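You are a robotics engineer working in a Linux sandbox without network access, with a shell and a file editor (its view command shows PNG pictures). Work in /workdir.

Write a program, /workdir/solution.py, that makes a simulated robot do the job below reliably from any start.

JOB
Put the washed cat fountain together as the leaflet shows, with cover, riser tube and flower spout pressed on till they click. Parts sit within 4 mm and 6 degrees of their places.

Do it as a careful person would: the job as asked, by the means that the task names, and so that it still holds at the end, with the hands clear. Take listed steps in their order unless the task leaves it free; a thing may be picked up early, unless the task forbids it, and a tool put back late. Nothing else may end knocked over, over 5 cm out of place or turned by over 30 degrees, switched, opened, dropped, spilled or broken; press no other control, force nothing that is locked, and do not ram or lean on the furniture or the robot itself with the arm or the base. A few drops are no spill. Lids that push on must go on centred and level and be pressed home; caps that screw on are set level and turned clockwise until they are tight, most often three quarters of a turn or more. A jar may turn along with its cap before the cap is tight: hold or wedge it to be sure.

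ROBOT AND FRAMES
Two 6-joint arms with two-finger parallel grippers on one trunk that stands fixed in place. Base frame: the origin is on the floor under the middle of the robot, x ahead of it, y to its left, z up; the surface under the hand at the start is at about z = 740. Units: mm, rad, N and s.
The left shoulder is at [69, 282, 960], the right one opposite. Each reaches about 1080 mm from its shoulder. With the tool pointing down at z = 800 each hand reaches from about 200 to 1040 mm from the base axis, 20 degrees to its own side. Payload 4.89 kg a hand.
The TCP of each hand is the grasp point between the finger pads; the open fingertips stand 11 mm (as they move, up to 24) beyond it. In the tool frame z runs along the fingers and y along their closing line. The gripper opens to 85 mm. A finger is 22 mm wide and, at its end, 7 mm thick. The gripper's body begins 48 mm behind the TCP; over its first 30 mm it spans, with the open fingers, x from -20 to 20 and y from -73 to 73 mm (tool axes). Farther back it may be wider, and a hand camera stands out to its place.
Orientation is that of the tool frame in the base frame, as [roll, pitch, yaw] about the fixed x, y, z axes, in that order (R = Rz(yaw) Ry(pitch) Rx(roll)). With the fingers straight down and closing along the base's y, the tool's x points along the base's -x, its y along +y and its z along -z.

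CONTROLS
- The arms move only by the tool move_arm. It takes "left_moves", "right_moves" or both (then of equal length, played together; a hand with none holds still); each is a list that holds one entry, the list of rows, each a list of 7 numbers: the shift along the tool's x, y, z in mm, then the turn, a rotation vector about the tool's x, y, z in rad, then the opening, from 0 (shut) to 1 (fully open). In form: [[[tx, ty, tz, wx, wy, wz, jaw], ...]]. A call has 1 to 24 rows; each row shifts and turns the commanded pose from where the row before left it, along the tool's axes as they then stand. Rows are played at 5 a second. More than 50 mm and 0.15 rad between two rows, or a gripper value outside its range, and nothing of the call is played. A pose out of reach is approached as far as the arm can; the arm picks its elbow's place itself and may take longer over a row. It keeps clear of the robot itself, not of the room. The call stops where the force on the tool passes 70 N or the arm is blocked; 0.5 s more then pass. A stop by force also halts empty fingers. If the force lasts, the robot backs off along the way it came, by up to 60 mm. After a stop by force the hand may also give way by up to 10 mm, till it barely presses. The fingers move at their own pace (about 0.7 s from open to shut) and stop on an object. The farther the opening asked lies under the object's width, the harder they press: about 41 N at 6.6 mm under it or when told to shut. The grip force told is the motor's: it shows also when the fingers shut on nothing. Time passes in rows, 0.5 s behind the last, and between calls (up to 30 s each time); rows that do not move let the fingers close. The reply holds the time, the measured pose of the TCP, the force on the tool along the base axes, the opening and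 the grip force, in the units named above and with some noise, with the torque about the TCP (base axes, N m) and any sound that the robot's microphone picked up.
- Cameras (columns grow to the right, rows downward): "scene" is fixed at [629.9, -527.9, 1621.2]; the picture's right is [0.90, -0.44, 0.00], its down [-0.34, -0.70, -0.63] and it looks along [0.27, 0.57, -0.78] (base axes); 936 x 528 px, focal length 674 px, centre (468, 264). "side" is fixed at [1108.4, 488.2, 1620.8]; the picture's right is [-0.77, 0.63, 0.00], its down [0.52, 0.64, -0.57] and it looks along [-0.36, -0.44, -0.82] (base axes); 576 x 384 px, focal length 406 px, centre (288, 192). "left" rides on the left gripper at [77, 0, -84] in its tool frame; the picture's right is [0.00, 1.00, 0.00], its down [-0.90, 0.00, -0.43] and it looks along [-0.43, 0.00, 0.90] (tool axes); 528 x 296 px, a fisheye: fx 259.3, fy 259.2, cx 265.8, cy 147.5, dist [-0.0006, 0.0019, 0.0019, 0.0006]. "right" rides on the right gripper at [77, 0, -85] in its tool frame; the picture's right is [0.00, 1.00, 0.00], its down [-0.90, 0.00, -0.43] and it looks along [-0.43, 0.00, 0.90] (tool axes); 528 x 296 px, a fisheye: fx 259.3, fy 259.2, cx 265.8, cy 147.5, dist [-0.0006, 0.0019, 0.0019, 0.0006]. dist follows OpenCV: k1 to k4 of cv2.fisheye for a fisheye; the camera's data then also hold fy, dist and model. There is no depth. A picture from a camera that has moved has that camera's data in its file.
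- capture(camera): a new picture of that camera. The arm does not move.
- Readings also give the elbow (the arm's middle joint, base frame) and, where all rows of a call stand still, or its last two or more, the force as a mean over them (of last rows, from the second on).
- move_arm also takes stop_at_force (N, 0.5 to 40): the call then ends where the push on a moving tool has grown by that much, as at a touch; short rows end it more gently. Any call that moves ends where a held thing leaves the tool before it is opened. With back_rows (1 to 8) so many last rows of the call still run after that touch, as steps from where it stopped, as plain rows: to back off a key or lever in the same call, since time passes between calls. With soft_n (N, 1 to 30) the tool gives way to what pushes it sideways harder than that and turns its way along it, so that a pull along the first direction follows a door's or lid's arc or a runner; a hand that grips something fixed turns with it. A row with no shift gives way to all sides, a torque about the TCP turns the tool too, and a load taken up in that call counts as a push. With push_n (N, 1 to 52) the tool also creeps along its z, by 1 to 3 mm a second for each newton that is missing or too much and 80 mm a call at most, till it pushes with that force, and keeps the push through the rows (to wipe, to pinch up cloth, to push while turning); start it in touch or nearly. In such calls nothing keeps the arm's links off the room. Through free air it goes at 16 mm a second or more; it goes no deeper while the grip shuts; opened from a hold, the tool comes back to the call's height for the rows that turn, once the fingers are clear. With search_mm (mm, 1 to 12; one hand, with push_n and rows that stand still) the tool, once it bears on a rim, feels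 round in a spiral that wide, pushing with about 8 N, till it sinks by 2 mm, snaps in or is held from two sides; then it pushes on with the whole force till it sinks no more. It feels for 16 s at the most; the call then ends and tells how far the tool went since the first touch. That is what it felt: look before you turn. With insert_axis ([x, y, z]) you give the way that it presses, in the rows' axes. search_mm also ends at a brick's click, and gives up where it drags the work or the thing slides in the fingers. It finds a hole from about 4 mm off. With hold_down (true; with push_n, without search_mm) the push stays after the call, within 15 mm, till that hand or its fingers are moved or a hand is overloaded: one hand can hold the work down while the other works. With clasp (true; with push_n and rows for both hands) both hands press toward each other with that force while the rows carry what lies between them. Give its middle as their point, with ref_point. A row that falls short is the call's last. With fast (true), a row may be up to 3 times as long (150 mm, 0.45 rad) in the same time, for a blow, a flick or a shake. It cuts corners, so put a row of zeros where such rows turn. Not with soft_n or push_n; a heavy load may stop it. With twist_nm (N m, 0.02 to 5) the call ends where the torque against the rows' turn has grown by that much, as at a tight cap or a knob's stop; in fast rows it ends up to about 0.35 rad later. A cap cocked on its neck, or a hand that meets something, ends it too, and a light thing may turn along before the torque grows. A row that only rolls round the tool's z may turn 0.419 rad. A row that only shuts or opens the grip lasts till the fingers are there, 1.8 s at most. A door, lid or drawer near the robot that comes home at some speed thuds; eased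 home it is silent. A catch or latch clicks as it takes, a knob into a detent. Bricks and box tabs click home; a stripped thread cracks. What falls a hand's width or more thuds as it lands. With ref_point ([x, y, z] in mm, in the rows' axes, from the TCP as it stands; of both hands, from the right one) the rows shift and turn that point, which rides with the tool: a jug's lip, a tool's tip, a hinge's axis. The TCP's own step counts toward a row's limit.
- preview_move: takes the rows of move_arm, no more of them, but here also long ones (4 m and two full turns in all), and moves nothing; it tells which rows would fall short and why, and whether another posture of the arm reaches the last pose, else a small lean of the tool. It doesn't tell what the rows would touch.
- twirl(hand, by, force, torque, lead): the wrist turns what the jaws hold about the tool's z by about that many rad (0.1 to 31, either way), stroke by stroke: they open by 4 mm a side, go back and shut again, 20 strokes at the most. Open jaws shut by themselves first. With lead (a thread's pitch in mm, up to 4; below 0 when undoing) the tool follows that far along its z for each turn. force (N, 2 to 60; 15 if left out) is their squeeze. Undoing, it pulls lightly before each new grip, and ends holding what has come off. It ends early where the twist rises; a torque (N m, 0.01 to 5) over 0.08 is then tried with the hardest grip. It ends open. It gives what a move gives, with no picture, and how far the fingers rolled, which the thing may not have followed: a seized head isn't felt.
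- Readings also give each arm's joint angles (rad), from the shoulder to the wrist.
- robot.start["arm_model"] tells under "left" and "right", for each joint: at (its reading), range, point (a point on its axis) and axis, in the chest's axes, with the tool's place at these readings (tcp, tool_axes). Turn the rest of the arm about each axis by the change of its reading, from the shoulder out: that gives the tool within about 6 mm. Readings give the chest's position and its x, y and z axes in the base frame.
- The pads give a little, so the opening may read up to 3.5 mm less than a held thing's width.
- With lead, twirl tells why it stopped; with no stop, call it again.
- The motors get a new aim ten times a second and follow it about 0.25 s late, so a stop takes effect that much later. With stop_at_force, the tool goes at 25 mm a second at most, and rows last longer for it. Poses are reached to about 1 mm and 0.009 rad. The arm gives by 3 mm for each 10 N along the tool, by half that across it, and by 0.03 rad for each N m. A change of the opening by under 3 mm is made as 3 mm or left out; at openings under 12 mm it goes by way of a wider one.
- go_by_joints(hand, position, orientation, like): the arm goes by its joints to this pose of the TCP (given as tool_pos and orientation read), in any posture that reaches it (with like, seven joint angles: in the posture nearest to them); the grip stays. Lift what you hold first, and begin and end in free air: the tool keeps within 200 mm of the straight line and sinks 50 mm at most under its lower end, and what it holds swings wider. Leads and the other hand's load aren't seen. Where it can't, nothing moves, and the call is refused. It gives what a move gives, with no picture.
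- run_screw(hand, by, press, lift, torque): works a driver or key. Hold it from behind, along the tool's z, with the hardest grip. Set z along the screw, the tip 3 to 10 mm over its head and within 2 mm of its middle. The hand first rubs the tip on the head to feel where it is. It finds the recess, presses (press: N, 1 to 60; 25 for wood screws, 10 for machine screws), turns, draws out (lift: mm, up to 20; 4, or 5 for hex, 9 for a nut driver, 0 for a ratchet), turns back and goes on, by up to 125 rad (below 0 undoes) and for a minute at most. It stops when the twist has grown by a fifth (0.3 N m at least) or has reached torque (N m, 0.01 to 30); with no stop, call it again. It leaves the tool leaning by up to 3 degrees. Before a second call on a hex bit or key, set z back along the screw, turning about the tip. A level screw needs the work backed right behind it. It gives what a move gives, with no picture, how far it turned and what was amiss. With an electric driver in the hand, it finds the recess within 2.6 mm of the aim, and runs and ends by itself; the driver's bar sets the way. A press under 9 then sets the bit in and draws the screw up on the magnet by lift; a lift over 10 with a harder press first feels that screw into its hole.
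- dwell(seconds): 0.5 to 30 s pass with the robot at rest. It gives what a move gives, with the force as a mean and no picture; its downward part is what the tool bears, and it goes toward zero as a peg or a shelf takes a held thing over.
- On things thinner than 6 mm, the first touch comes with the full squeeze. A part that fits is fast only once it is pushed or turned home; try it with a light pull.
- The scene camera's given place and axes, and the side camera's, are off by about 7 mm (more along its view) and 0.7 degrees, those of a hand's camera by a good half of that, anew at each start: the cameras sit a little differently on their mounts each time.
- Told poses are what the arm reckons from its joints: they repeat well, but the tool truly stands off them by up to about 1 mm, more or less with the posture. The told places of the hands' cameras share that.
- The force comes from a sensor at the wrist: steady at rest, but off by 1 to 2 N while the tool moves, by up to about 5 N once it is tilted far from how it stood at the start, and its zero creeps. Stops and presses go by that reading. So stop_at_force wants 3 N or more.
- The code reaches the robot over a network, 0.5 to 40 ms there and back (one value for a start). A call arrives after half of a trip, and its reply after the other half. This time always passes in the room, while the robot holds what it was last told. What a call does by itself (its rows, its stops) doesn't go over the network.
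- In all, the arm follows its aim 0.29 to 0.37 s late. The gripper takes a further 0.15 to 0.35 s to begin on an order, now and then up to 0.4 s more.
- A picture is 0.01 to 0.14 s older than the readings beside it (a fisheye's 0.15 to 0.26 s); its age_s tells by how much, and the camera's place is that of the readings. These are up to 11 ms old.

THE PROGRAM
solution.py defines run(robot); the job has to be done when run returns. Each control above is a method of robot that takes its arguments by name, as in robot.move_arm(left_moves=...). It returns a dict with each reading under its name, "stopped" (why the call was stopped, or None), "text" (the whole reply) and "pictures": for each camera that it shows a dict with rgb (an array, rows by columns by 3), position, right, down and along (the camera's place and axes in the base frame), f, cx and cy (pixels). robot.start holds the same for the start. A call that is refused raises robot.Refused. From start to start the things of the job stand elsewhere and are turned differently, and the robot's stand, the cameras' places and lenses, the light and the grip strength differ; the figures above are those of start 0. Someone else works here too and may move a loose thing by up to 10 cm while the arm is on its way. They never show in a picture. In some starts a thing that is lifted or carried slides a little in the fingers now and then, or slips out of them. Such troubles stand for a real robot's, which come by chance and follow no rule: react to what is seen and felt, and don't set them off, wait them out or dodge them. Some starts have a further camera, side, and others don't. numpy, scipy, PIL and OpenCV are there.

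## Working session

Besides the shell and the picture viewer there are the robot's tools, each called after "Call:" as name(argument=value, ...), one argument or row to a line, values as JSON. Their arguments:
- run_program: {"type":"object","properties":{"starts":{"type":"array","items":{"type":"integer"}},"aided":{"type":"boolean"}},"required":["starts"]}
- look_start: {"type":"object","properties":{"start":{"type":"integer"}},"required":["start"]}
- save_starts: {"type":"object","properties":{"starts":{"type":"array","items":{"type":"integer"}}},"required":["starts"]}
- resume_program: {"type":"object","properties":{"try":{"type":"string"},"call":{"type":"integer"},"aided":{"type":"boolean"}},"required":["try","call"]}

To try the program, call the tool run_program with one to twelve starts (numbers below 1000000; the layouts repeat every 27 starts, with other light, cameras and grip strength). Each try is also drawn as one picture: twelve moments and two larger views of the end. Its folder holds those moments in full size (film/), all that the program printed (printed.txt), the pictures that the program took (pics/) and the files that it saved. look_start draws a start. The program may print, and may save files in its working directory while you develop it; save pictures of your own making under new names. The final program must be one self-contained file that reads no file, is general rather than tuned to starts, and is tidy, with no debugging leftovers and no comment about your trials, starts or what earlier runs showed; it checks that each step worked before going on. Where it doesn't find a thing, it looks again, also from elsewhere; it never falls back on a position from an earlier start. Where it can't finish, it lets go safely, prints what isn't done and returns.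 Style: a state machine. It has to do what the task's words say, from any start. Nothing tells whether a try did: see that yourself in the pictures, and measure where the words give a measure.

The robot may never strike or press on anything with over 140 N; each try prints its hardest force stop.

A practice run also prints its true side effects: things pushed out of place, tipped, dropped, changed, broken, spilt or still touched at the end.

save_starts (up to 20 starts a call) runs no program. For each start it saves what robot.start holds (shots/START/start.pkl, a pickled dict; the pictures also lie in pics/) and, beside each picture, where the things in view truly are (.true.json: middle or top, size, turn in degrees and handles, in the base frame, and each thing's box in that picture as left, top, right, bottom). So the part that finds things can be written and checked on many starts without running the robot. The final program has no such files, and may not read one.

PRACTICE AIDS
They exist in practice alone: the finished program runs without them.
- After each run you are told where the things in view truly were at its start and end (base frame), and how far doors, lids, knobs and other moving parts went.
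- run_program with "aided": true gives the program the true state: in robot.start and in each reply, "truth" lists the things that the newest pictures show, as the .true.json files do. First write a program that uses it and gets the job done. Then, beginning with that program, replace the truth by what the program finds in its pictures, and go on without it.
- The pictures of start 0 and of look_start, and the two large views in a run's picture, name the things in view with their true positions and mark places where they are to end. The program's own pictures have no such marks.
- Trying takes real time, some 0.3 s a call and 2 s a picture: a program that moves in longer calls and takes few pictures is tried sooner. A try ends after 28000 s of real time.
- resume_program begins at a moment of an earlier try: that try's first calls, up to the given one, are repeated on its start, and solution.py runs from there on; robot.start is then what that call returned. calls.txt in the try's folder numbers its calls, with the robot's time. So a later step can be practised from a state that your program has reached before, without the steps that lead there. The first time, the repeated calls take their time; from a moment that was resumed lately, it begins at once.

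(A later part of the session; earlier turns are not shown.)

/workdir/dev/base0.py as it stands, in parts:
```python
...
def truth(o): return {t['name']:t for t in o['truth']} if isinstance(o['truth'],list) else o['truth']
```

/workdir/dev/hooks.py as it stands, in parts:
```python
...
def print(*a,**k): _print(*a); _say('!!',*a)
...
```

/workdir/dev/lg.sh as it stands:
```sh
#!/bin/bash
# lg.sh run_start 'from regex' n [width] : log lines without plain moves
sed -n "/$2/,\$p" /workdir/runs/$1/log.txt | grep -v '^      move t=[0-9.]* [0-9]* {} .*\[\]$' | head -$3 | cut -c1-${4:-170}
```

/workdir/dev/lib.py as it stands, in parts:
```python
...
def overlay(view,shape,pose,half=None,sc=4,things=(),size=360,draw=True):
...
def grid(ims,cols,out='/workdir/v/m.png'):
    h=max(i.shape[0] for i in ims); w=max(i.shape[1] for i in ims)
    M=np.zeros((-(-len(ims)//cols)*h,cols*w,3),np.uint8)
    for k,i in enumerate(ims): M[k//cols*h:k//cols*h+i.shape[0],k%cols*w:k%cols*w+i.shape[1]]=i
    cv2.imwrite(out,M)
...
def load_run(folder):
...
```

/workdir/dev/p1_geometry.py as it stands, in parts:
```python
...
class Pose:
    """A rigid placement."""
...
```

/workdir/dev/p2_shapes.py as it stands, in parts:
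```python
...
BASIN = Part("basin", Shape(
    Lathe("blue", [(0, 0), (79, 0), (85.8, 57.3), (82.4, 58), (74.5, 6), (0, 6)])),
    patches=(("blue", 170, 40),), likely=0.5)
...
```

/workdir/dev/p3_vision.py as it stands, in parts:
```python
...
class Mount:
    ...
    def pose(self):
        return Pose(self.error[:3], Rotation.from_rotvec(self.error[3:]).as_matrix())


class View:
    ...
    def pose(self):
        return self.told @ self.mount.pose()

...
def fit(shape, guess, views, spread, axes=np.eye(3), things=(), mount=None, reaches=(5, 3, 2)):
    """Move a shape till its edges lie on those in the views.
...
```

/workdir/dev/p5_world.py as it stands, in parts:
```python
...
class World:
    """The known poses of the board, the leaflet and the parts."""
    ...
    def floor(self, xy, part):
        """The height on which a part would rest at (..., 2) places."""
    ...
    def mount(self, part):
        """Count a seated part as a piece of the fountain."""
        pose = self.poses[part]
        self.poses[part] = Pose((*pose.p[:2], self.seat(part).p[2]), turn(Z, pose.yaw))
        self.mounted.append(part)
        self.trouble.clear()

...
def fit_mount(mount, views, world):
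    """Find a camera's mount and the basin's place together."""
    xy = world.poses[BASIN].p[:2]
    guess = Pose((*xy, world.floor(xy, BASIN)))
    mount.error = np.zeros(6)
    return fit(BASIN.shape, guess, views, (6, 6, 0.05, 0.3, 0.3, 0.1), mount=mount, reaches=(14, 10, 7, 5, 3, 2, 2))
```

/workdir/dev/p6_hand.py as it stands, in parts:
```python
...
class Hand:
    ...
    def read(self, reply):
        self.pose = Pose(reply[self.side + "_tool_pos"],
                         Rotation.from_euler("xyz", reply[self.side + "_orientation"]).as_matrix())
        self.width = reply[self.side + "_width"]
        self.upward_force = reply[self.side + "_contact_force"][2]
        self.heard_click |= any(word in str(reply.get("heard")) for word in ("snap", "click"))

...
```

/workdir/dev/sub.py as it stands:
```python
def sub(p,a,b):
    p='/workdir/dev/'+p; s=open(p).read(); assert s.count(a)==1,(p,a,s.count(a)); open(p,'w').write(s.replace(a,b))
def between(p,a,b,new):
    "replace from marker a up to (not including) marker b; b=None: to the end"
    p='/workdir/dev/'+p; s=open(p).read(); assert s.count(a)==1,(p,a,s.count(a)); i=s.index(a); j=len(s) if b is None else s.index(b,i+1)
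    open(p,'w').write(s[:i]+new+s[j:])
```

```bash
cd /workdir/dev; grep -h 'mount' ../runs/026_start6/log.txt | cut -c1-200; ./lg.sh 026_start6 'CHOOSE .cover' 42 230
```

```text
    mount [-1.5 -2.2  4.1] [-2.  -0.1 -1.7] basin 0.90 seen 1.00 at [745.7  29.8 749.6] tilt 0.2 yaw -0 ERR [-0.5  0.7 -0.4] tilt 0
    mount [ 1.9  3.1 -2. ] [1.  3.7 1.7] basin 0.90 seen 0.99 at [746.1  28.7 749.6] tilt 0.7 yaw 0 ERR [-0.4  0.1 -0.4] tilt 0
CHOOSE [cover] t=263 real 603 left [748.6  26.8 866.2 -45.    0.1]
    plan right grasp [ 9.  31.6 30.  22.5  3.   0. ] pick [965.7 -14.  776.3  30.   22.5] cost 3.2 
APPROACH [cover] t=263 real 606 left [748.6  26.8 866.2 -45.    0.1]
    examine [34] cover 0.87 seen 1.00 at [971.9 -12.7 749.6] tilt 0.1 yaw -0 ERR [ 0.9 -0.7  0.2] tilt 0
      move t=276.6 12 {'stop_at_force': 5.0} p [965.  -16.6 803.6] F [ 1.6 -1.   1.4] w 45.1 []
    examine [35] cover 0.83 seen 1.00 at [971.6 -12.2 749.8] tilt 0.4 yaw -0 ERR [ 0.5 -0.2  0.4] tilt 0
GRASP [cover] t=278 real 631 right [965.  -16.6 803.7  29.9  22.6]
      move t=283.0 6 {'stop_at_force': 5.0} p [965.3 -17.4 777.9] F [ 1.7 -1.4  1.2] w 45.1 []
    width 32.0
CARRY [cover] t=286 real 645 right [965.3 -16.4 857.4  30.   23. ]
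    in hand True shift [-0.5 -0.2 -0.1] turn [-0.  -0.4  0. ] ERR [0.2 0.4 0.3] tilt 1 NOMINAL [-0.2  0.3  0.1] 
    examine [36, 37] basin 0.74 seen 0.78 at [745.5  28.8 749.4] tilt 0.2 yaw -0 ERR [ 0.7 -0.1 -0.6] tilt 0
    examine [36, 37] pump 0.31 seen 0.84 at [747.8  26.5 755.8] tilt 0.3 yaw 172 ERR [ 3.7  2.5 -4.8] tilt 18 dyaw 8
INSERT [cover] t=290 real 660 right [739.7  26.8 851.2  30.   22.6]
      move t=294.9 11 {'stop_at_force': 4.0} p [738.6  27.  818.5] F [ 1.5 -1.3  1.7] w 32.0 ['stopped in row 10 (right hand): the force on the tool change']
      move t=297.4 9 {'push_n': 9.2} p [738.9  26.8 817.5] F [ 0.9 -1.1  8.8] w 32.0 []
      move t=314.2 6 {'push_n': 10.2, 'search_mm': 5} p [739.4  30.9 815. ] F [1.7 0.5 8.3] w 32.0 ['the right tool went since the first touch: [0.7, 4.2, -2.6]']
!! insert: the cover stays 6 mm over its place
RECOVER [cover] t=314 real 763 right [739.4  30.9 815.   27.8  22.7]
FIND [cover] t=316 real 769 right [739.8  30.3 914.3  27.4  22.6]
CARRY [cover] t=316 real 769 right [739.8  30.3 914.3  27.4  22.6]
    in hand True shift [ 0.4 -0.  -0.3] turn [ 0.3  3.9 -0.1] ERR [ 0.9  0.  -0.2] tilt 7 NOMINAL [1.  0.1 0.1] 
    examine [38, 39] basin 0.77 seen 0.77 at [745.6  30.  749.7] tilt 0.2 yaw 0 ERR [ 0.7  1.  -0.3] tilt 0
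    examine [38, 39] pump 0.39 seen 0.84 at [744.3  31.6 756.1] tilt 0.5 yaw 167 ERR [-0.6  2.7 -3.4] tilt 15 dyaw -1
INSERT [cover] t=322 real 787 right [747.9  24.4 851.  114.8  22.1]
      move t=326.2 11 {'stop_at_force': 4.0} p [748.7  24.1 821. ] F [ 0.4 -0.9  2.5] w 32.0 ['stopped in row 10 (right hand): the force on the tool change']
      move t=328.6 9 {'push_n': 10.1} p [749.2  24.2 820.1] F [ 0.2  1.1 10. ] w 32.0 []
      move t=345.5 6 {'push_n': 11.1, 'search_mm': 5} p [742.1  27.  816.2] F [ 4.4 -4.2 10.5] w 32.0 ['the right tool went since the first touch: [-6.9, 2.9, -4.1]']
!! insert: the cover stays 8 mm over its place
RECOVER [cover] t=346 real 897 right [742.1  27.  816.2 114.6  23.1]
FIND [cover] t=347 real 903 right [739.7  28.6 915.7 114.6  23.3]
SET_ASIDE [cover] t=347 real 903 right [739.7  28.6 915.7 114.6  23.3]
    in hand True shift [ 1.5  0.1 -0.7] turn [ 0.4 11.  -0.1] ERR [ 0.5  0.3 -1.6] tilt 15 NOMINAL [ 0.5  0.6 -0.2] 
      move t=355.9 7 {'stop_at_force': 4.0} p [733.8 175.1 775.5] F [ 2.7 -1.5  2.1] w 31.7 ['stopped in row 7 (right hand): the force on the tool changed']
CHOOSE [cover] t=359 real 936 right [733.5 175.1 835.6   3.4  37. ]
    plan left grasp [  9.   31.6 165.    0.    6.    0. ] pick [745.7 175.6 774.8 -34.6   0. ] cost 1.5 
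APPROACH [cover] t=359 real 938 right [733.5 175.1 835.6   3.4  37. ]
    examine [41] cover 0.87 seen 1.00 at [745.3 174.8 749.4] tilt 0.1 yaw 0 ERR [ 0.3 -0.2  0.1] tilt 0
      move t=372.0 13 {'stop_at_force': 5.0} p [745.  174.9 800. ] F [ 0.4 -0.1  0.2] w 45.1 []
    examine [42] cover 0.81 seen 1.00 at [745.1 174.9 749.8] tilt 0.1 yaw -0 ERR [ 0.2 -0.1  0.5] tilt 0
GRASP [cover] t=373 real 965 left [744.9 175.  800.1 -34.6   0. ]
      move t=378.1 6 {'stop_at_force': 5.0} p [744.9 175.  776.1] F [ 0.2 -0.6  0.1] w 45.1 []
```

```bash
cd /workdir/dev; grep -h 'mount' ../runs/026_start10/log.txt | cut -c1-200; ./lg.sh 026_start10 'CARRY .cover' 13 230;  ./lg.sh 026_start10 'CARRY .riser' 25 230
```

```text
    mount [ 3.2 -4.8 -6.1] [-7.7 -1.5 -1.8] basin 0.84 seen 1.00 at [720.9  17.8 749.6] tilt 0.6 yaw -0 ERR [-0.3 -0.8 -0.4] tilt 0
    mount [-10.   -4.7  -4.9] [-7.6  3.7  9.3] basin 0.86 seen 1.00 at [721.8  16.1 749.6] tilt 0.2 yaw -0 ERR [ 0.9 -1.8 -0.4] tilt 0
CARRY [cover] t=372 real 868 left [982.4  33.5 858.5 -30.1  23.1]
    in hand True shift [-0.7 -2.9  0.4] turn [ 0.2 -1.7 -0.1] ERR [-3.6 -1.8  0.4] tilt 1 NOMINAL [-2.7  1.   0.6] 
    examine [48, 49] basin 0.78 seen 0.83 at [718.8  17.1 749.5] tilt 1.4 yaw -0 ERR [-3.5 -1.5 -0.4] tilt 0
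    examine [48, 49] pump 0.30 seen 0.82 at [719.6  16.6 755.4] tilt 0.1 yaw 148 ERR [-0.4  3.6 -5.1] tilt 13 dyaw 72
INSERT [cover] t=376 real 883 left [716.1  21.6 853.3 -30.   22. ]
      move t=380.5 10 {'stop_at_force': 4.0} p [713.2  25.4 821. ] F [0.8 1.  1.2] w 31.5 ['stopped in row 9 (left hand): the force on the tool changed ']
      move t=382.9 9 {'push_n': 9.4} p [713.4  25.5 820.8] F [-0.9  2.2  9.3] w 31.5 []
      move t=399.8 6 {'push_n': 10.4, 'search_mm': 5} p [715.6  25.2 816.7] F [-3.7  2.8  8.8] w 31.5 ['the left tool went since the first touch: [2.1, -0.1, -4.0]']
!! insert: the cover stays 6 mm over its place
RECOVER [cover] t=400 real 987 left [715.6  25.2 816.7 -27.9  20.6]
FIND [cover] t=402 real 994 left [716.1  24.6 916.  -27.8  20.5]
CARRY [cover] t=402 real 994 left [716.1  24.6 916.  -27.8  20.5]
    in hand True shift [-0.5 -0.5 -0.7] turn [ 0. -3. -0.] ERR [-0.8  3.5  0.2] tilt 2 NOMINAL [-0.5  3.1 -0.3] 
CARRY [riser tube] t=447 real 1122 left [835.5 224.7 857.  -57.2  23. ]
    in hand True shift [-0.  -1.3  0.6] turn [-0.   0.9 -0. ] ERR [-1.2  1.4  0.4] tilt 1 NOMINAL [-0.1  0.8  0.7] 
    examine [56, 57] basin 0.74 seen 0.42 at [716.8  16.6 750.2] tilt 0.3 yaw 0 ERR [-5.4 -0.2  0.3] tilt 0
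    examine [56, 57] cover 0.60 seen 0.24 at [717.4  17.4 781.3] tilt 0.1 yaw 0 ERR [-4.6  0.5 -1.1] tilt 0
INSERT [riser tube] t=455 real 1147 left [ 713.9    1.5  870.  -111.3  -67.5]
      move t=458.0 7 {'stop_at_force': 4.0} p [711.5  -1.9 855.2] F [-1.3 -2.7  1.9] w 16.1 ['stopped in row 6 (left hand): the force on the tool changed ']
      move t=460.4 9 {'push_n': 9.4} p [711.5  -2.3 854.9] F [-1.4 -3.1  9.6] w 16.1 []
      move t=477.2 6 {'push_n': 10.4, 'search_mm': 5} p [711.1  -2.8 856.6] F [-4.8 -6.3 11.4] w 15.6 ['the left tool went since the first touch: [-0.2, -0.5, 1.5]']
!! insert: the riser tube stays 12 mm over its place
RECOVER [riser tube] t=477 real 1238 left [ 711.1   -2.8  856.6 -109.9  -67. ]
FIND [riser tube] t=479 real 1243 left [ 712.4    0.1  916.2 -109.7  -67. ]
CARRY [riser tube] t=479 real 1243 left [ 712.4    0.1  916.2 -109.7  -67. ]
    in hand True shift [0.3 0.8 0.7] turn [-0.7  1.1 -1.7] ERR [ 1.2 -0.1  1. ] tilt 4 NOMINAL [1.1 0.2 1.1] 
    examine [58, 59] basin 0.82 seen 0.51 at [725.6  15.8 749.8] tilt 0.2 yaw -0 ERR [ 3.4 -2.3 -0.2] tilt 0
    examine [58, 59] cover 0.58 seen 0.36 at [727.1  16.1 781.4] tilt 0.0 yaw 0 ERR [ 5.1 -1.9 -0.9] tilt 0
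INSERT [riser tube] t=492 real 1278 left [712.3  35.9 870.8 103.4 -66.9]
      move t=495.6 7 {'stop_at_force': 4.0} p [721.9  34.7 856.2] F [1.8 3.6 0.2] w 15.6 ['stopped in row 6 (left hand): the force on the tool changed ']
      move t=498.0 9 {'push_n': 8.5} p [721.7  35.2 856. ] F [2.2 3.3 6.5] w 15.6 []
      move t=505.2 6 {'push_n': 9.5, 'search_mm': 5} p [718.1  36.8 846.7] F [1.8 3.2 0.9] w 15.6 ['the left tool went since the first touch: [-3.7, 1.6, -8.8]', 'stopped in row 6 (left hand): it sank and bears again, or is held f
      move t=506.8 5 {'push_n': 1.0} p [718.1  36.8 846.7] F [1.8 3.3 1. ] w 15.6 []
VERIFY [riser tube] t=510 real 1342 left [718.   36.7 918.2 103.7 -65.2]
    examine [60] basin 0.78 seen 0.28 at [725.5  17.2 749.7] tilt 0.1 yaw 0 ERR [ 3.6 -0.8 -0.3] tilt 0
    examine [60] riser tube 1.00 seen 1.00 at [725.4  18.3 797.2] tilt 0.5 yaw 0 ERR [ 3.5  0.1 -1.4] tilt 0
CONFIRM [riser tube] t=510 real 1343 left [718.   36.7 918.2 103.7 -65.2]
PRESS [riser tube] t=510 real 1343 left [718.   36.7 918.2 103.7 -65.2]
```

```bash
cd /workdir/dev; grep 'mount' ../runs/*_start10/log.txt ../runs/*_start37/log.txt | cut -c1-170; ./lg.sh 026_start10 'CARRY .pump' 30 200;  ./lg.sh 026_start6 'INSERT .pump' 32 200
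```

```text
../runs/017_start10/log.txt:    mount [ 2.7 -3.6 -5.6] [-5.6 -0.6 -2.4] basin 0.88 seen 1.00 at [720.9  17.7 749.6] tilt 0.3 yaw -0 ERR [-0.4 -0.5 -0.4] tilt 0
../runs/017_start10/log.txt:    mount [-5.  -0.6 -2.3] [ 0.4 -5.8 -1.1] basin 0.93 seen 1.00 at [721.7  16.9 749.6] tilt 0.4 yaw 0 ERR [ 0.5 -0.8 -0.4] tilt 0
../runs/026_start10/log.txt:    mount [ 3.2 -4.8 -6.1] [-7.7 -1.5 -1.8] basin 0.84 seen 1.00 at [720.9  17.8 749.6] tilt 0.6 yaw -0 ERR [-0.3 -0.8 -0.4] tilt 0
../runs/026_start10/log.txt:    mount [-10.   -4.7  -4.9] [-7.6  3.7  9.3] basin 0.86 seen 1.00 at [721.8  16.1 749.6] tilt 0.2 yaw -0 ERR [ 0.9 -1.8 -0.4] tilt 0
../runs/025_start37/log.txt:    mount [-4.6  1.6  5.1] [ 0.3  1.8 -2.9] basin 0.96 seen 1.00 at [721.5  17.5 749.6] tilt 0.2 yaw 0 ERR [ 0.3 -0.5 -0.4] tilt 0
../runs/025_start37/log.txt:    mount [2.  1.7 5.1] [ 0.1 -3.5 -0.6] basin 0.95 seen 1.00 at [721.1  17.6 749.6] tilt 0.2 yaw 0 ERR [-0.  -0.4 -0.4] tilt 0
CARRY [pump] t=126 real 316 right [706.2 143.9 861.7  80.4   1.3]
!! TEST: opened on the pump in carry
!! carry: the pump left the fingers
RECOVER [pump] t=134 real 328 right [720.8  16.  854.8 -12.3   0. ]
    LOSE pump
FIND [pump] t=138 real 332 right [721.3  16.1 920.  -12.3  -0.2]
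    examine [17] pump 0.53 seen 1.00 at [718.5  21.6 755.6] tilt 0.1 yaw 80 ERR [-1.5  4.6 -6.9] tilt 18 dyaw 3
    examine [17] pump 0.53 seen 1.00 at [718.4  21.6 755.6] tilt 0.1 yaw 81 ERR [-1.6  4.6 -6.9] tilt 18 dyaw 4
    examine [17] pump 0.34 seen 0.83 at [672.8  34.8 773.4] tilt 89.8 yaw -148 ERR [-54.1  28.8  -3.5] tilt 18 dyaw -45
    examine [17] pump 0.39 seen 1.00 at [702.1  -8.9 773.5] tilt 90.0 yaw 75 ERR [ -5.3 -29.2  -3.5] tilt 18 dyaw -2
    examine [17] pump 0.37 seen 0.77 at [695.6 -71.  778.6] tilt 179.9 yaw 174 ERR [-24.4 -88.  -12.9] tilt 18 dyaw -83
    examine [17] pump 0.33 seen 0.85 at [670.1  33.1 773.5] tilt 89.9 yaw -148 ERR [-56.8  27.1  -3.5] tilt 18 dyaw -45
    examine [17] pump 0.30 seen 1.00 at [729.5  75.4 773.5] tilt 90.1 yaw -3 ERR [ 8.9 44.2 -3.5] tilt 18 dyaw -80
CHOOSE [pump] t=140 real 372 right [700.9   3.7 946.9  29.9  -0. ]
INSPECT [pump] t=140 real 372 right [700.9   3.7 946.9  29.9  -0. ]
    examine [18, 19, 20] basin 0.84 seen 0.95 at [721.2  17.7 749.4] tilt 1.2 yaw 0 ERR [ 0.8 -1.4 -0.5] tilt 0
    leaning [18, 19, 20] pump 0.69 seen 1.00 at [722.8  14.2 759.5] tilt 17.0 yaw 78 ERR [ 0.3  0.1 -5.1] tilt 18 dyaw 1
CHOOSE [pump] t=167 real 435 right [713.6  22.7 872.6 164.5  -0.2]
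    plan right grasp [18.  43.8 90.   0.   6.   0. ] pick [716.5  21.5 791.  167.9 -13.7] cost 2.3 
APPROACH [pump] t=167 real 436 right [713.6  22.7 872.6 164.5  -0.2]
    examine [21] pump 0.56 seen 1.00 at [718.3  -1.7 777.5] tilt 90.0 yaw 177 ERR [ 1.3 -5.4  0.5] tilt 18 dyaw -80
      move t=189.2 12 {'stop_at_force': 5.0} p [716.8  21.4 818.3] F [-0.5 -0.8  0.9] w 56.8 []
    examine [22] pump 0.51 seen 1.00 at [720.2  -2.4 777.7] tilt 90.0 yaw -22 ERR [ 3.9 -6.5  0.7] tilt 18 dyaw 81
GRASP [pump] t=190 real 472 right [716.9  21.3 818.2 168.1 -13.3]
      move t=197.0 6 {'stop_at_force': 5.0} p [716.9  21.5 792. ] F [ 0.6 -0.8  0. ] w 56.8 []
    width 46.0
CARRY [pump] t=201 real 487 right [717.4  21.1 872.2 168.4 -13.7]
    in hand True shift [ 0.9 -0.   0.5] turn [-0.3  0.1  2.4] ERR [ 0.9  0.7 -2.6] tilt 8 dyaw -2 NOMINAL [ 0.   0.8 -2.2] 
    examine [23, 24] basin 0.94 seen 0.77 at [721.9  17.4 750. ] tilt 0.7 yaw 0 ERR [ 1.5 -0.8  0. ] tilt 0
INSERT [pump] t=204 real 498 right [720.8  17.8 856.2 167.4  -0.6]
```

```bash
cd /workdir/dev; for r in 017_start10 026_start10; do sed -n '/^CALIBRATE/,/^FIND/p' ../runs/$r/log.txt | cut -c1-150; done; grep -n 'INSERT\|VERIFY\|!!\|CARRY' ../runs/026_start6/log.txt | head -8; ./lg.sh 026_start10 'INSERT .pump' 9 200;  ./lg.sh 026_start10 'CARRY .impeller' 12 200
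```

```text
CALIBRATE [pump] t=23 real 34 right [ 860.1 -290.3 1060.6    0.1   10. ]
      move t=28.1 11 {} p [691.6  15.2 974.4] F [-0.3 -1.2  0.3] w 85.1 []
      move t=31.5 14 {} p [722.3  14.  890.1] F [ 0.6 -0.6  0.5] w 85.1 []
      move t=37.0 24 {} p [745.1   3.4 957.6] F [ 0.3 -0.3 -0.9] w 85.1 []
      move t=39.2 8 {} p [750.6   0.8 974.7] F [-0.5 -0.2 -0.3] w 85.1 []
      move t=42.3 12 {} p [723.3  16.1 890.3] F [ 0.1 -0.3  0.2] w 85.1 []
    mount [ 2.7 -3.6 -5.6] [-5.6 -0.6 -2.4] basin 0.88 seen 1.00 at [720.9  17.7 749.6] tilt 0.3 yaw -0 ERR [-0.4 -0.5 -0.4] tilt 0
      move t=46.3 16 {} p [ 500.  -450.2 1069. ] F [ 0.6 -0.6  0.4] w 85.1 []
      move t=49.9 14 {} p [687.6  17.  974.2] F [0.1 0.4 0.1] w 85.1 []
      move t=53.4 14 {} p [721.5  16.2 890.9] F [0.1 0.2 0.5] w 85.1 []
      move t=58.9 24 {} p [728.1 -11.7 973.1] F [ 0.1  0.3 -0.5] w 85.1 []
      move t=60.1 3 {} p [729.1 -12.8 976.4] F [ 0.3  0.2 -0.1] w 85.1 []
      move t=65.5 24 {} p [722.1   8.7 915.8] F [ 0.1 -0.1  0.2] w 85.1 []
      move t=68.6 12 {} p [719.1  17.4 890.6] F [-0.1  0.1  0.1] w 85.1 []
    mount [-5.  -0.6 -2.3] [ 0.4 -5.8 -1.1] basin 0.93 seen 1.00 at [721.7  16.9 749.6] tilt 0.4 yaw 0 ERR [ 0.5 -0.8 -0.4] tilt 0
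FIND [pump] t=69 real 99 left [ 719.1   17.4  890.6 -164.5    0.1]
CALIBRATE [pump] t=23 real 30 right [ 859.7 -290.1 1060.2    0.1    9.9]
      move t=28.4 11 {} p [692.1  27.4 975. ] F [ 0.5 -0.2  0.5] w 85.1 []
      move t=31.8 14 {} p [723.4  25.4 891.1] F [ 0.1 -1.2  0.6] w 85.1 []
      move t=37.3 24 {} p [744.   13.2 958.4] F [ 0.5 -0.2  1.1] w 85.1 []
      move t=39.5 8 {} p [750.4  10.5 974.9] F [ 0.  -0.6 -0.4] w 85.1 []
      move t=42.6 12 {} p [723.5  27.1 891.3] F [ 0.2 -0.7  0.7] w 85.1 []
    mount [ 3.2 -4.8 -6.1] [-7.7 -1.5 -1.8] basin 0.84 seen 1.00 at [720.9  17.8 749.6] tilt 0.6 yaw -0 ERR [-0.3 -0.8 -0.4] tilt 0
      move t=46.8 16 {} p [ 499.5 -449.8 1070.2] F [ 0.5 -0.7 -0.3] w 85.1 []
      move t=50.2 14 {} p [687.7  16.9 974.8] F [ 0.   0.4 -0.3] w 85.1 []
      move t=53.7 14 {} p [720.4  17.1 891.9] F [-0.2 -0.4  0.1] w 85.1 []
      move t=59.1 24 {} p [729.4 -11.7 971. ] F [-0.3  0.3 -0.3] w 85.1 []
      move t=60.4 3 {} p [729.4 -13.  974.5] F [-0.4 -0.4 -0.1] w 85.1 []
      move t=65.8 24 {} p [722.8   8.2 916.7] F [-0.2 -0.2  0.6] w 85.1 []
      move t=68.9 12 {} p [720.1  17.8 892.6] F [0.  0.2 0.4] w 85.1 []
    mount [-10.   -4.7  -4.9] [-7.6  3.7  9.3] basin 0.86 seen 1.00 at [721.8  16.1 749.6] tilt 0.2 yaw -0 ERR [ 0.9 -1.8 -0.4] tilt 0
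FIND [pump] t=69 real 85 left [ 720.1   17.8  892.6 -164.8    0.3]
63:CARRY [pump] t=114 real 294 left [731.9 217.  861.5 -47.3   0.9]
65:!! TEST: opened on the pump in carry
67:!! carry: the pump left the fingers
102:!! grasp: the pump left the fingers
118:VERIFY [pump] t=211 real 487 left [758.3   3.5 867.8 -60.  -15. ]
136:CARRY [impeller] t=229 real 517 left [ 629.3  233.2  846.5 -143.5  -33.5]
142:INSERT [impeller] t=236 real 534 left [ 753.9   46.7  861.8 -120.6   52.4]
150:VERIFY [impeller] t=259 real 595 left [ 755.    42.1  862.7 -119.6   57.7]
INSERT [pump] t=204 real 498 right [720.8  17.8 856.2 167.4  -0.6]
      move t=210.2 16 {'stop_at_force': 4.0} p [720.8  17.7 791.8] F [ 0.4 -1.1  1.3] w 46.0 ['stopped in row 16 (right hand): the force on the tool change']
      move t=212.7 9 {'push_n': 9.1} p [720.7  17.7 791.8] F [ 1.3 -0.3  7.8] w 46.0 []
      move t=214.3 5 {'push_n': 1.6} p [720.6  17.5 791.9] F [ 2.3 -2.8  2.7] w 46.0 []
VERIFY [pump] t=218 real 528 right [720.   17.5 847.  170.2  -0.6]
    examine [25] basin 0.93 seen 0.86 at [721.7  17.7 750.1] tilt 0.9 yaw 0 ERR [ 1.5 -0.6  0.1] tilt 0
    examine [25] pump 0.54 seen 1.00 at [721.1  19.7 755.7] tilt 0.3 yaw 77 ERR [ 0.2  2.7 -3.8] tilt 12 dyaw -3
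CONFIRM [pump] t=218 real 530 right [720.   17.5 847.  170.2  -0.6]
CHOOSE [impeller] t=218 real 530 right [720.   17.5 847.  170.2  -0.6]
CARRY [impeller] t=309 real 701 left [800.8 243.5 856.6  30.6 -40.6]
    in hand True shift [ 0.8 -2.   0.6] turn [ 0.  -0.2 -1.4] ERR [ 2.2 -2.  -1.9] tilt 1 dyaw -6 NOMINAL [ 1.6 -0.5 -0.9] 
    examine [39, 40] basin 0.71 seen 0.88 at [720.4  15.7 749. ] tilt 1.2 yaw 0 ERR [-0.5 -3.5 -0.9] tilt 0
    examine [39, 40] pump 0.30 seen 1.00 at [720.8  14.3 755.8] tilt 0.5 yaw 74 ERR [-0.3 -2.6 -3.7] tilt 12 dyaw -6
INSERT [impeller] t=316 real 718 left [701.6  10.  866.2  29.4  45.2]
      move t=320.1 14 {'stop_at_force': 4.0} p [701.3  11.5 832.4] F [ 0.1 -0.5  0.4] w 16.8 ['stopped in row 10 (left hand): the force on the tool changed']
      move t=322.5 9 {'push_n': 9.2} p [701.1  11.4 832.1] F [-0.3  1.1 10.6] w 16.8 []
      move t=331.2 6 {'push_n': 10.2, 'search_mm': 5} p [702.5   7.8 826.3] F [ 1.5 -0.6  0.8] w 16.8 ['the left tool went since the first touch: [1.2, -3.5, -5.8]', 'stopped in row 6 (left hand): it 
      move t=332.8 5 {'push_n': 1.7} p [702.7   7.8 826.1] F [ 1.7 -0.2  2. ] w 16.8 []
VERIFY [impeller] t=336 real 785 left [702.1   7.5 875.5  28.1  45.5]
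    examine [41] basin 0.81 seen 0.83 at [720.1  15.5 749.1] tilt 0.9 yaw 0 ERR [-0.7 -3.4 -0.9] tilt 0
    examine [41] impeller 0.62 seen 0.74 at [724.2  16.8 763.7] tilt 0.0 yaw 1 ERR [ 3.2  1.8 -4.9] tilt 13 dyaw 5
```

```bash
cd /workdir/dev; cat > t_cal.py <<'E'
exec(open('/workdir/dev/lib.py').read())
runs=sorted(os.path.basename(os.path.dirname(p)) for r in sys.argv[1:] for p in glob.glob(f'/workdir/runs/{r}*/dbg.pkl'))
for r in runs:
    vs,d=load_run(r)
    for side in ('left','right'):
        V=[v for v,e in zip(vs,d['views']) if v.state=='calibrate' and e['side']==side][-4:]
        if len(V)<4: continue
        m=V[0].mount; used=d['mounts'][side]
        c=np.array(V[-1].truth['fountain basin']['centre'][:2],float)
        res=[]
        rng=np.random.default_rng(0)
        m.error=used.copy(); f=fit(BASIN.shape,Pose((*c,749.6)),V,(6,6,.05,.3,.3,.1),mount=m,reaches=(2,2)); res.append((f.score,m.error.copy()))
        for k in range(4):
            m.error=np.zeros(6) if k==0 else rng.normal(size=6)*np.r_[3,3,3,.005,.005,.005]
            f=fit(BASIN.shape,Pose((*c,749.6)),V,(6,6,.05,.3,.3,.1),mount=m,reaches=(14,10,7,5,3,2,2)); res.append((f.score,m.error.copy()))
        b=max(res,key=lambda a:a[0]); dd=b[1]-used
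        print(r,side,'used %.2f best %.2f'%(res[0][0],b[0]),np.round([a[0] for a in res[1:]],2),'diff',np.round(dd[:3],1),np.round(np.degrees(dd[3:]),2),flush=True)
E
(python t_cal.py 026 > /tmp/c1.txt & python t_cal.py 025 > /tmp/c2.txt; wait; cat /tmp/c1.txt /tmp/c2.txt)
```

```text
026_start10 left used 0.82 best 0.86 [0.86 0.86 0.86 0.86] diff [ 0.1 -0.  -0. ] [-0.01 -0.01 -0.01]
026_start10 right used 0.92 best 0.92 [0.84 0.84 0.84 0.84] diff [-0.1  4.   0.8] [ 0.78 -0.02  0.42]
026_start13 left used 0.90 best 0.90 [0.9 0.9 0.9 0.9] diff [ 0. -0.  0.] [-0.   -0.01  0.01]
026_start13 right used 0.98 best 0.98 [0.98 0.98 0.98 0.98] diff [ 0. -0.  0.] [-0. -0.  0.]
026_start16 left used 0.94 best 0.94 [0.94 0.94 0.94 0.94] diff [ 0. -0. -0.] [-0. -0.  0.]
026_start16 right used 0.91 best 0.91 [0.91 0.91 0.91 0.91] diff [-0.  0. -0.] [0. 0. 0.]
026_start17 left used 0.95 best 0.95 [0.95 0.95 0.95 0.95] diff [ 0.  0. -0.] [ 0. -0.  0.]
026_start17 right used 0.96 best 0.96 [0.96 0.96 0.96 0.96] diff [0. 0. 0.] [ 0. -0. -0.]
026_start20 left used 0.94 best 0.94 [0.94 0.94 0.94 0.94] diff [-0. -0. -0.] [-0.  0.  0.]
026_start20 right used 0.97 best 0.97 [0.97 0.97 0.97 0.97] diff [-0.  0.  0.] [0.   0.   0.02]
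026_start22 left used 0.94 best 0.94 [0.93 0.93 0.94 0.93] diff [ 0.  0. -0.] [ 0.01 -0.    0.03]
026_start22 right used 0.90 best 0.90 [0.9 0.9 0.9 0.9] diff [-0. -0. -0.] [-0.  0. -0.]
026_start23 left used 0.98 best 0.98 [0.98 0.98 0.98 0.98] diff [0.  0.1 0. ] [ 0.01 -0.   -0.02]
026_start23 right used 0.96 best 0.96 [0.96 0.96 0.96 0.96] diff [-0. -0. -0.] [-0.  0.  0.]
026_start25 left used 0.91 best 0.91 [0.91 0.91 0.91 0.91] diff [ 0. -0.  0.] [-0. -0.  0.]
026_start25 right used 0.80 best 0.80 [0.8 0.8 0.8 0.8] diff [0. 0. 0.] [ 0. -0.  0.]
026_start28 left used 0.94 best 0.94 [0.94 0.94 0.94 0.94] diff [ 0. -0. -0.] [-0.01 -0.   -0.  ]
026_start28 right used 0.98 best 0.98 [0.98 0.98 0.98 0.98] diff [-0.  0.  0.] [ 0.  0. -0.]
026_start3 left used 0.91 best 0.91 [0.91 0.91 0.91 0.91] diff [-0.  0. -0.] [ 0.    0.   -0.01]
026_start3 right used 0.96 best 0.96 [0.96 0.96 0.96 0.96] diff [-0.  0. -0.] [ 0.  0. -0.]
026_start34 left used 0.94 best 0.94 [0.94 0.94 0.94 0.94] diff [ 0.  0. -0.] [ 0.   -0.    0.01]
026_start34 right used 0.96 best 0.96 [0.96 0.96 0.96 0.96] diff [-0.  0. -0.] [-0.  0.  0.]
026_start6 left used 0.92 best 0.92 [0.9 0.9 0.9 0.9] diff [-0.4 -0.5  0.4] [-0.04  0.11 -0.05]
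026_start6 right used 0.90 best 0.90 [0.9 0.9 0.9 0.9] diff [-0. -0. -0.] [-0.  0.  0.]
025_start25 left used 0.91 best 0.91 [0.91 0.91 0.91 0.91] diff [ 0. -0.  0.] [-0. -0.  0.]
025_start25 right used 0.80 best 0.80 [0.8 0.8 0.8 0.8] diff [0. 0. 0.] [ 0.01 -0.01 -0.01]
025_start27 left used 0.95 best 0.95 [0.95 0.95 0.95 0.95] diff [ 0. -0. -0.] [-0. -0. -0.]
025_start27 right used 0.92 best 0.92 [0.92 0.92 0.92 0.92] diff [0. 0. 0.] [ 0.01 -0.   -0.  ]
025_start28 left used 0.94 best 0.94 [0.94 0.94 0.94 0.94] diff [-0.  0.  0.] [ 0.  0. -0.]
025_start28 right used 0.98 best 0.98 [0.98 0.98 0.98 0.98] diff [0. 0. 0.] [ 0. -0. -0.]
025_start30 left used 0.97 best 0.97 [0.97 0.97 0.97 0.97] diff [ 0.  0. -0.] [ 0. -0. -0.]
025_start30 right used 0.97 best 0.97 [0.97 0.97 0.97 0.97] diff [ 0.  0. -0.] [ 0.  0. -0.]
025_start31 left used 0.94 best 0.94 [0.94 0.94 0.94 0.94] diff [-0.  0.  0.] [ 0.  0. -0.]
025_start31 right used 0.95 best 0.95 [0.94 0.94 0.95 0.94] diff [-0.  0.  0.] [0.01 0.   0.01]
025_start32 left used 0.96 best 0.96 [0.96 0.96 0.96 0.96] diff [0. 0. 0.] [ 0. -0.  0.]
025_start32 right used 0.93 best 0.93 [0.93 0.93 0.93 0.93] diff [ 0. -0. -0.] [-0. -0.  0.]
025_start33 left used 0.98 best 0.98 [0.98 0.98 0.98 0.98] diff [0. 0. 0.] [ 0. -0.  0.]
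025_start33 right used 0.97 best 0.97 [0.97 0.97 0.97 0.97] diff [ 0. -0. -0.] [-0. -0. -0.]
025_start34 left used 0.94 best 0.94 [0.94 0.94 0.94 0.94] diff [-0. -0. -0.] [-0.  0. -0.]
025_start34 right used 0.97 best 0.97 [0.97 0.97 0.97 0.97] diff [-0.  0. -0.] [0. 0. 0.]
025_start36 left used 0.95 best 0.95 [0.95 0.95 0.95 0.95] diff [ 0. -0. -0.] [-0.   -0.    0.01]
025_start36 right used 0.92 best 0.92 [0.92 0.92 0.92 0.92] diff [-0.  0.  0.] [0. 0. 0.]
025_start37 left used 0.95 best 0.95 [0.95 0.95 0.95 0.95] diff [-0.  0. -0.] [ 0.  0. -0.]
025_start37 right used 0.96 best 0.96 [0.96 0.96 0.96 0.96] diff [ 0.  0. -0.] [ 0. -0. -0.]
025_start38 left used 0.96 best 0.96 [0.96 0.96 0.96 0.96] diff [-0. -0.  0.] [-0.  0. -0.]
025_start38 right used 0.96 best 0.96 [0.96 0.96 0.96 0.96] diff [0. 0. 0.] [ 0.   -0.   -0.01]
025_start39 left used 0.96 best 0.96 [0.96 0.96 0.96 0.96] diff [ 0. -0. -0.] [-0. -0. -0.]
025_start39 right used 0.98 best 0.98 [0.98 0.98 0.98 0.98] diff [ 0. -0. -0.] [-0. -0.  0.]
```

```bash
cd /workdir/dev; cat > /tmp/a.py <<'E'
exec(open('/workdir/dev/lib.py').read())
ims=[]
for r,side in (('026_start10','left'),('026_start25','right')):
    vs,d=load_run(r)
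    V=[v for v,e in zip(vs,d['views']) if v.state=='calibrate' and e['side']==side][-4:]
    m=V[0].mount; c=np.array(V[-1].truth['fountain basin']['centre'][:2],float)
    m.error=np.zeros(6); f=fit(BASIN.shape,Pose((*c,749.6)),V,(6,6,.05,.3,.3,.1),mount=m,reaches=(14,10,7,5,3,2,2))
    print(m.error[:3],np.degrees(m.error[3:]),[round(fit(BASIN.shape,f.pose,[v],(.01,)*6,reaches=(2,)).score,2) for v in V])
    ims+=[overlay(v,BASIN.shape,f.pose,size=400) for v in V]
grid(ims,4)
E
python /tmp/a.py
```

```text
[-10.01  -4.64  -4.87] [-0.75  0.37  0.92] [0.88, 0.8, 0.89, 0.88]
[ 0.56 -4.17  0.44] [-0.12  0.17 -0.21] [0.81, 0.91, 0.58, 0.91]
```

View /workdir/v/m.png

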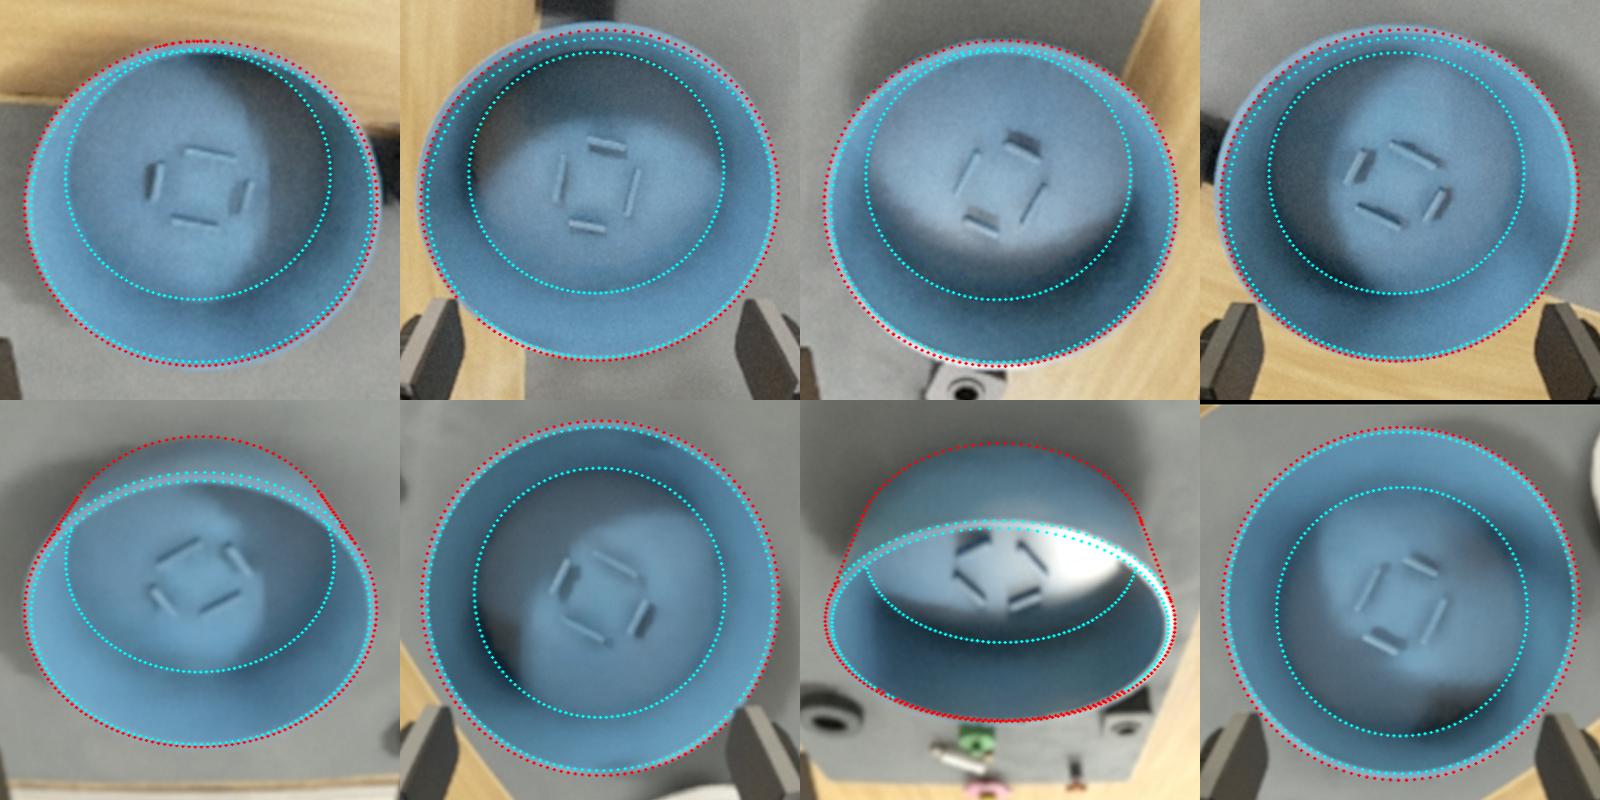

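```bash
cd /workdir/dev; cat > /tmp/a.py <<'E'
exec(open('/workdir/dev/lib.py').read())
for r,side,ref in (('026_start10','left',[-5,-.6,-2.3,.04,-.58,-.11]),('026_start10','right',[2.7,-3.6,-5.6,-.56,-.06,-.24]),('017_start10','left',[-5,-.6,-2.3,.04,-.58,-.11]),('017_start10','right',[2.7,-3.6,-5.6,-.56,-.06,-.24])):
    vs,d=load_run(r)
    V=[v for v,e in zip(vs,d['views']) if v.state=='calibrate' and e['side']==side][-4:]
    m=V[0].mount; c=np.array(V[-1].truth['fountain basin']['centre'][:2],float)
    ref=np.r_[ref[:3],np.radians(ref[3:])]
    print(r,side)
    for name,e0,t,reaches in (('ref',ref,.3,(3,2,2)),('ref rigid',ref,.01,(3,2,2)),('zero',0*ref,.3,(14,10,7,5,3,2,2)),('zero rigid',0*ref,.01,(14,10,7,5,3,2,2)),('14',0*ref,.01,(14,)),('14,10,7',0*ref,.01,(14,10,7)),('..5,5,5',0*ref,.01,(14,10,7,5,5,5)),('long',0*ref,.01,(14,10,7,5,4,4,3,3,3,2,2,2))):
        m.error=e0.copy(); f=fit(BASIN.shape,Pose((*c,749.6)),V,(6,6,.05,t,t,.1),mount=m,reaches=reaches)
        print('   ',name,'%.2f'%f.score,m.error[:3],np.degrees(m.error[3:]),'tilt %.2f'%f.pose.tilt,f.pose.p[:2]-c)
E
python /tmp/a.py
```

```text
026_start10 left
    ref 0.92 [-3.54 -0.   -2.47] [ 0.26 -0.91  0.15] tilt 0.14 [ 0.94 -1.05]
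    ref rigid 0.92 [-3.5   0.05 -2.46] [ 0.28 -0.91  0.09] tilt 0.00 [ 0.89 -1.01]
    zero 0.86 [-10.01  -4.64  -4.87] [-0.75  0.37  0.92] tilt 0.20 [ 0.86 -1.95]
    zero rigid 0.85 [-9.77 -5.   -4.84] [-0.82  0.33  0.87] tilt 0.00 [ 0.84 -1.84]
    14 0.61 [-1.65 -2.86 -4.9 ] [-0.43 -1.17 -0.48] tilt 0.00 [ 1.   -1.06]
    14,10,7 0.61 [-3.89 -1.77 -5.23] [-0.14 -0.84  0.5 ] tilt 0.00 [ 0.95 -1.66]
    ..5,5,5 0.78 [-5.65 -3.6  -5.58] [-0.49 -0.52  0.8 ] tilt 0.00 [ 0.91 -2.05]
    long 0.85 [-9.94 -5.   -4.78] [-0.81  0.36  0.92] tilt 0.00 [ 0.82 -1.81]
026_start10 right
    ref 0.92 [ 3.06 -0.88 -5.3 ] [ 0.01 -0.17  0.24] tilt 0.18 [-0.1   0.14]
    ref rigid 0.92 [ 3.04 -0.8  -5.29] [ 0.03 -0.17  0.27] tilt 0.00 [-0.17  0.21]
    zero 0.84 [ 3.15 -4.95 -6.11] [-0.79 -0.14 -0.2 ] tilt 0.64 [-0.06 -0.25]
    zero rigid 0.84 [ 2.53 -7.35 -6.4 ] [-1.35 -0.03  0.07] tilt 0.00 [-0.25 -0.63]
    14 0.61 [ 3.48 -1.78 -7.98] [-0.21 -0.26  0.26] tilt 0.00 [-0.19 -0.23]
    14,10,7 0.66 [ 3.57 -1.69 -7.99] [-0.21 -0.28  0.17] tilt 0.00 [-0.14 -0.6 ]
    ..5,5,5 0.70 [ 3.27 -3.1  -7.89] [-0.5  -0.2   0.04] tilt 0.00 [-0.17 -1.02]
    long 0.83 [ 1.9  -3.   -8.55] [-0.48  0.25 -0.26] tilt 0.00 [-0.25 -1.89]
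017_start10 left
    ref 0.93 [-5.03 -0.63 -2.25] [ 0.04 -0.58 -0.11] tilt 0.41 [ 0.75 -1.12]
    ref rigid 0.92 [-5.16 -0.57 -2.25] [ 0.05 -0.54 -0.32] tilt 0.00 [ 0.56 -0.97]
    zero 0.93 [-5.03 -0.64 -2.25] [ 0.04 -0.58 -0.11] tilt 0.41 [ 0.75 -1.13]
    zero rigid 0.86 [-10.65  -7.82  -4.18] [-1.49  0.54  0.71] tilt 0.00 [ 0.45 -1.53]
    14 0.62 [-2.78 -3.34 -4.49] [-0.62 -0.92 -0.88] tilt 0.01 [ 0.71 -1.03]
    14,10,7 0.59 [-5.48 -2.14 -4.86] [-0.31 -0.48 -0.04] tilt 0.00 [ 0.56 -1.57]
    ..5,5,5 0.77 [-7.23 -4.72 -5.22] [-0.81 -0.18  0.47] tilt 0.00 [ 0.54 -1.89]
    long 0.86 [-10.23  -8.35  -4.13] [-1.6   0.46  0.71] tilt 0.00 [ 0.45 -1.48]
017_start10 right
    ref 0.92 [ 2.3  -0.98 -5.18] [-0.02  0.01  0.05] tilt 0.17 [-0.13 -0.14]
    ref rigid 0.92 [ 2.28 -0.95 -5.17] [-0.    0.02  0.05] tilt 0.00 [-0.2  -0.09]
    zero 0.88 [ 2.71 -3.14 -5.49] [-0.46 -0.06 -0.19] tilt 0.26 [-0.11 -0.25]
    zero rigid 0.92 [ 2.28 -0.96 -5.17] [-0.01  0.02  0.04] tilt 0.00 [-0.2  -0.09]
    14 0.64 [ 2.91 -1.27 -7.74] [-0.1  -0.11 -0.09] tilt 0.00 [-0.2  -0.47]
    14,10,7 0.69 [ 3.03 -1.15 -7.71] [-0.1  -0.13 -0.2 ] tilt 0.00 [-0.2  -0.76]
    ..5,5,5 0.79 [ 2.79 -0.46 -6.91] [-0.02 -0.09 -0.03] tilt 0.00 [-0.21 -0.5 ]
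    long 0.92 [ 2.27 -0.94 -5.17] [-0.    0.02  0.05] tilt 0.00 [-0.2  -0.09]
```

```bash
cd /workdir/dev; cat > /tmp/e.py <<'E'
exec(open('sub.py').read())
between('p5_world.py','def fit_mount(',None,'''def fit_mount(mount, views, world):
    """Find a camera's mount and the basin's place together."""
    xy, spread = world.poses[BASIN].p[:2], (6, 6, 0.05, 0.1, 0.1, 0.1)
    mount.error = np.zeros(6)
    guess = fit(BASIN.shape, Pose((*xy, world.floor(xy, BASIN))), views, spread, mount=mount, reaches=(14, 10, 7)).pose
    rough, results = mount.error, []
    for nearer in (0, 3, 6):        # a rough fit can't tell the rim's outer edge from its inner one
        mount.error = rough + (0, 0, nearer, 0, 0, 0)
        results.append((fit(BASIN.shape, guess, views, spread, mount=mount, reaches=(3, 3, 2, 2)), mount.error))
    match, mount.error = max(results, key=lambda result: result[0].score)
    return match
''')
E
python /tmp/e.py
cat > t_cal.py <<'E'
exec(open('/workdir/dev/lib.py').read())
runs=sorted(os.path.basename(os.path.dirname(p)) for r in sys.argv[1:] for p in glob.glob(f'/workdir/runs/{r}*/dbg.pkl'))
n=0
for r in runs:
    vs,d=load_run(r)
    for side in ('left','right'):
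        V=[v for v,e in zip(vs,d['views']) if v.state=='calibrate' and e['side']==side][-4:]
        if len(V)<4: continue
        m=V[0].mount; used=d['mounts'][side]
        c=np.array(V[-1].truth['fountain basin']['centre'][:2],float)
        m.error=used.copy(); f0=fit(BASIN.shape,Pose((*c,749.6)),V,(6,6,.05,.3,.3,.1),reaches=(2,2))
        w=World(); w.board=Pose(*d['board']); w.poses[BASIN]=Pose((*(c+np.random.normal(size=2)*3),749.6))
        t=time.time(); f=fit_mount(m,V,w); dd=m.error-used; n+=1
        if abs(f.score-f0.score)>.01 or f.score<.88 or np.abs(dd[:3]).max()>.7: print(r,side,'used %.2f new %.2f'%(f0.score,f.score),'diff',np.round(dd[:3],1),np.round(np.degrees(dd[3:]),2),'t %.1f'%(time.time()-t),flush=True)
print(n)
E
(python t_cal.py 026 017 > /tmp/c1.txt & python t_cal.py 025 023 > /tmp/c2.txt; wait; cat /tmp/c1.txt /tmp/c2.txt)
```

```text
017_start10 right used 0.86 new 0.92 diff [-0.5  2.6  0.4] [0.54 0.08 0.3 ] t 0.5
026_start10 left used 0.86 new 0.91 diff [6.5 4.7 2.4] [ 1.03 -1.28 -0.84] t 0.5
026_start10 right used 0.83 new 0.92 diff [-0.2  4.1  0.8] [ 0.8  -0.01  0.45] t 0.5
026_start25 right used 0.80 new 0.79 diff [ 0.1 -0.5 -0. ] [-0.13 -0.05  0.27] t 0.5
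48
023_start22 right used 0.90 new 0.89 diff [ 0.  -0.4  0. ] [-0.1   0.01 -0.17] t 0.5
023_start25 left used 0.20 new 0.93 diff [ -3.    5.8 -13.8] [-0.21  0.56  0.37] t 0.5
023_start25 right used 0.07 new 0.82 diff [-10.   25.8  -6.3] [-1.89  0.85  0.23] t 0.5
025_start25 right used 0.80 new 0.80 diff [ 0.2 -0.4 -0. ] [-0.11 -0.05  0.16] t 0.5
48
```

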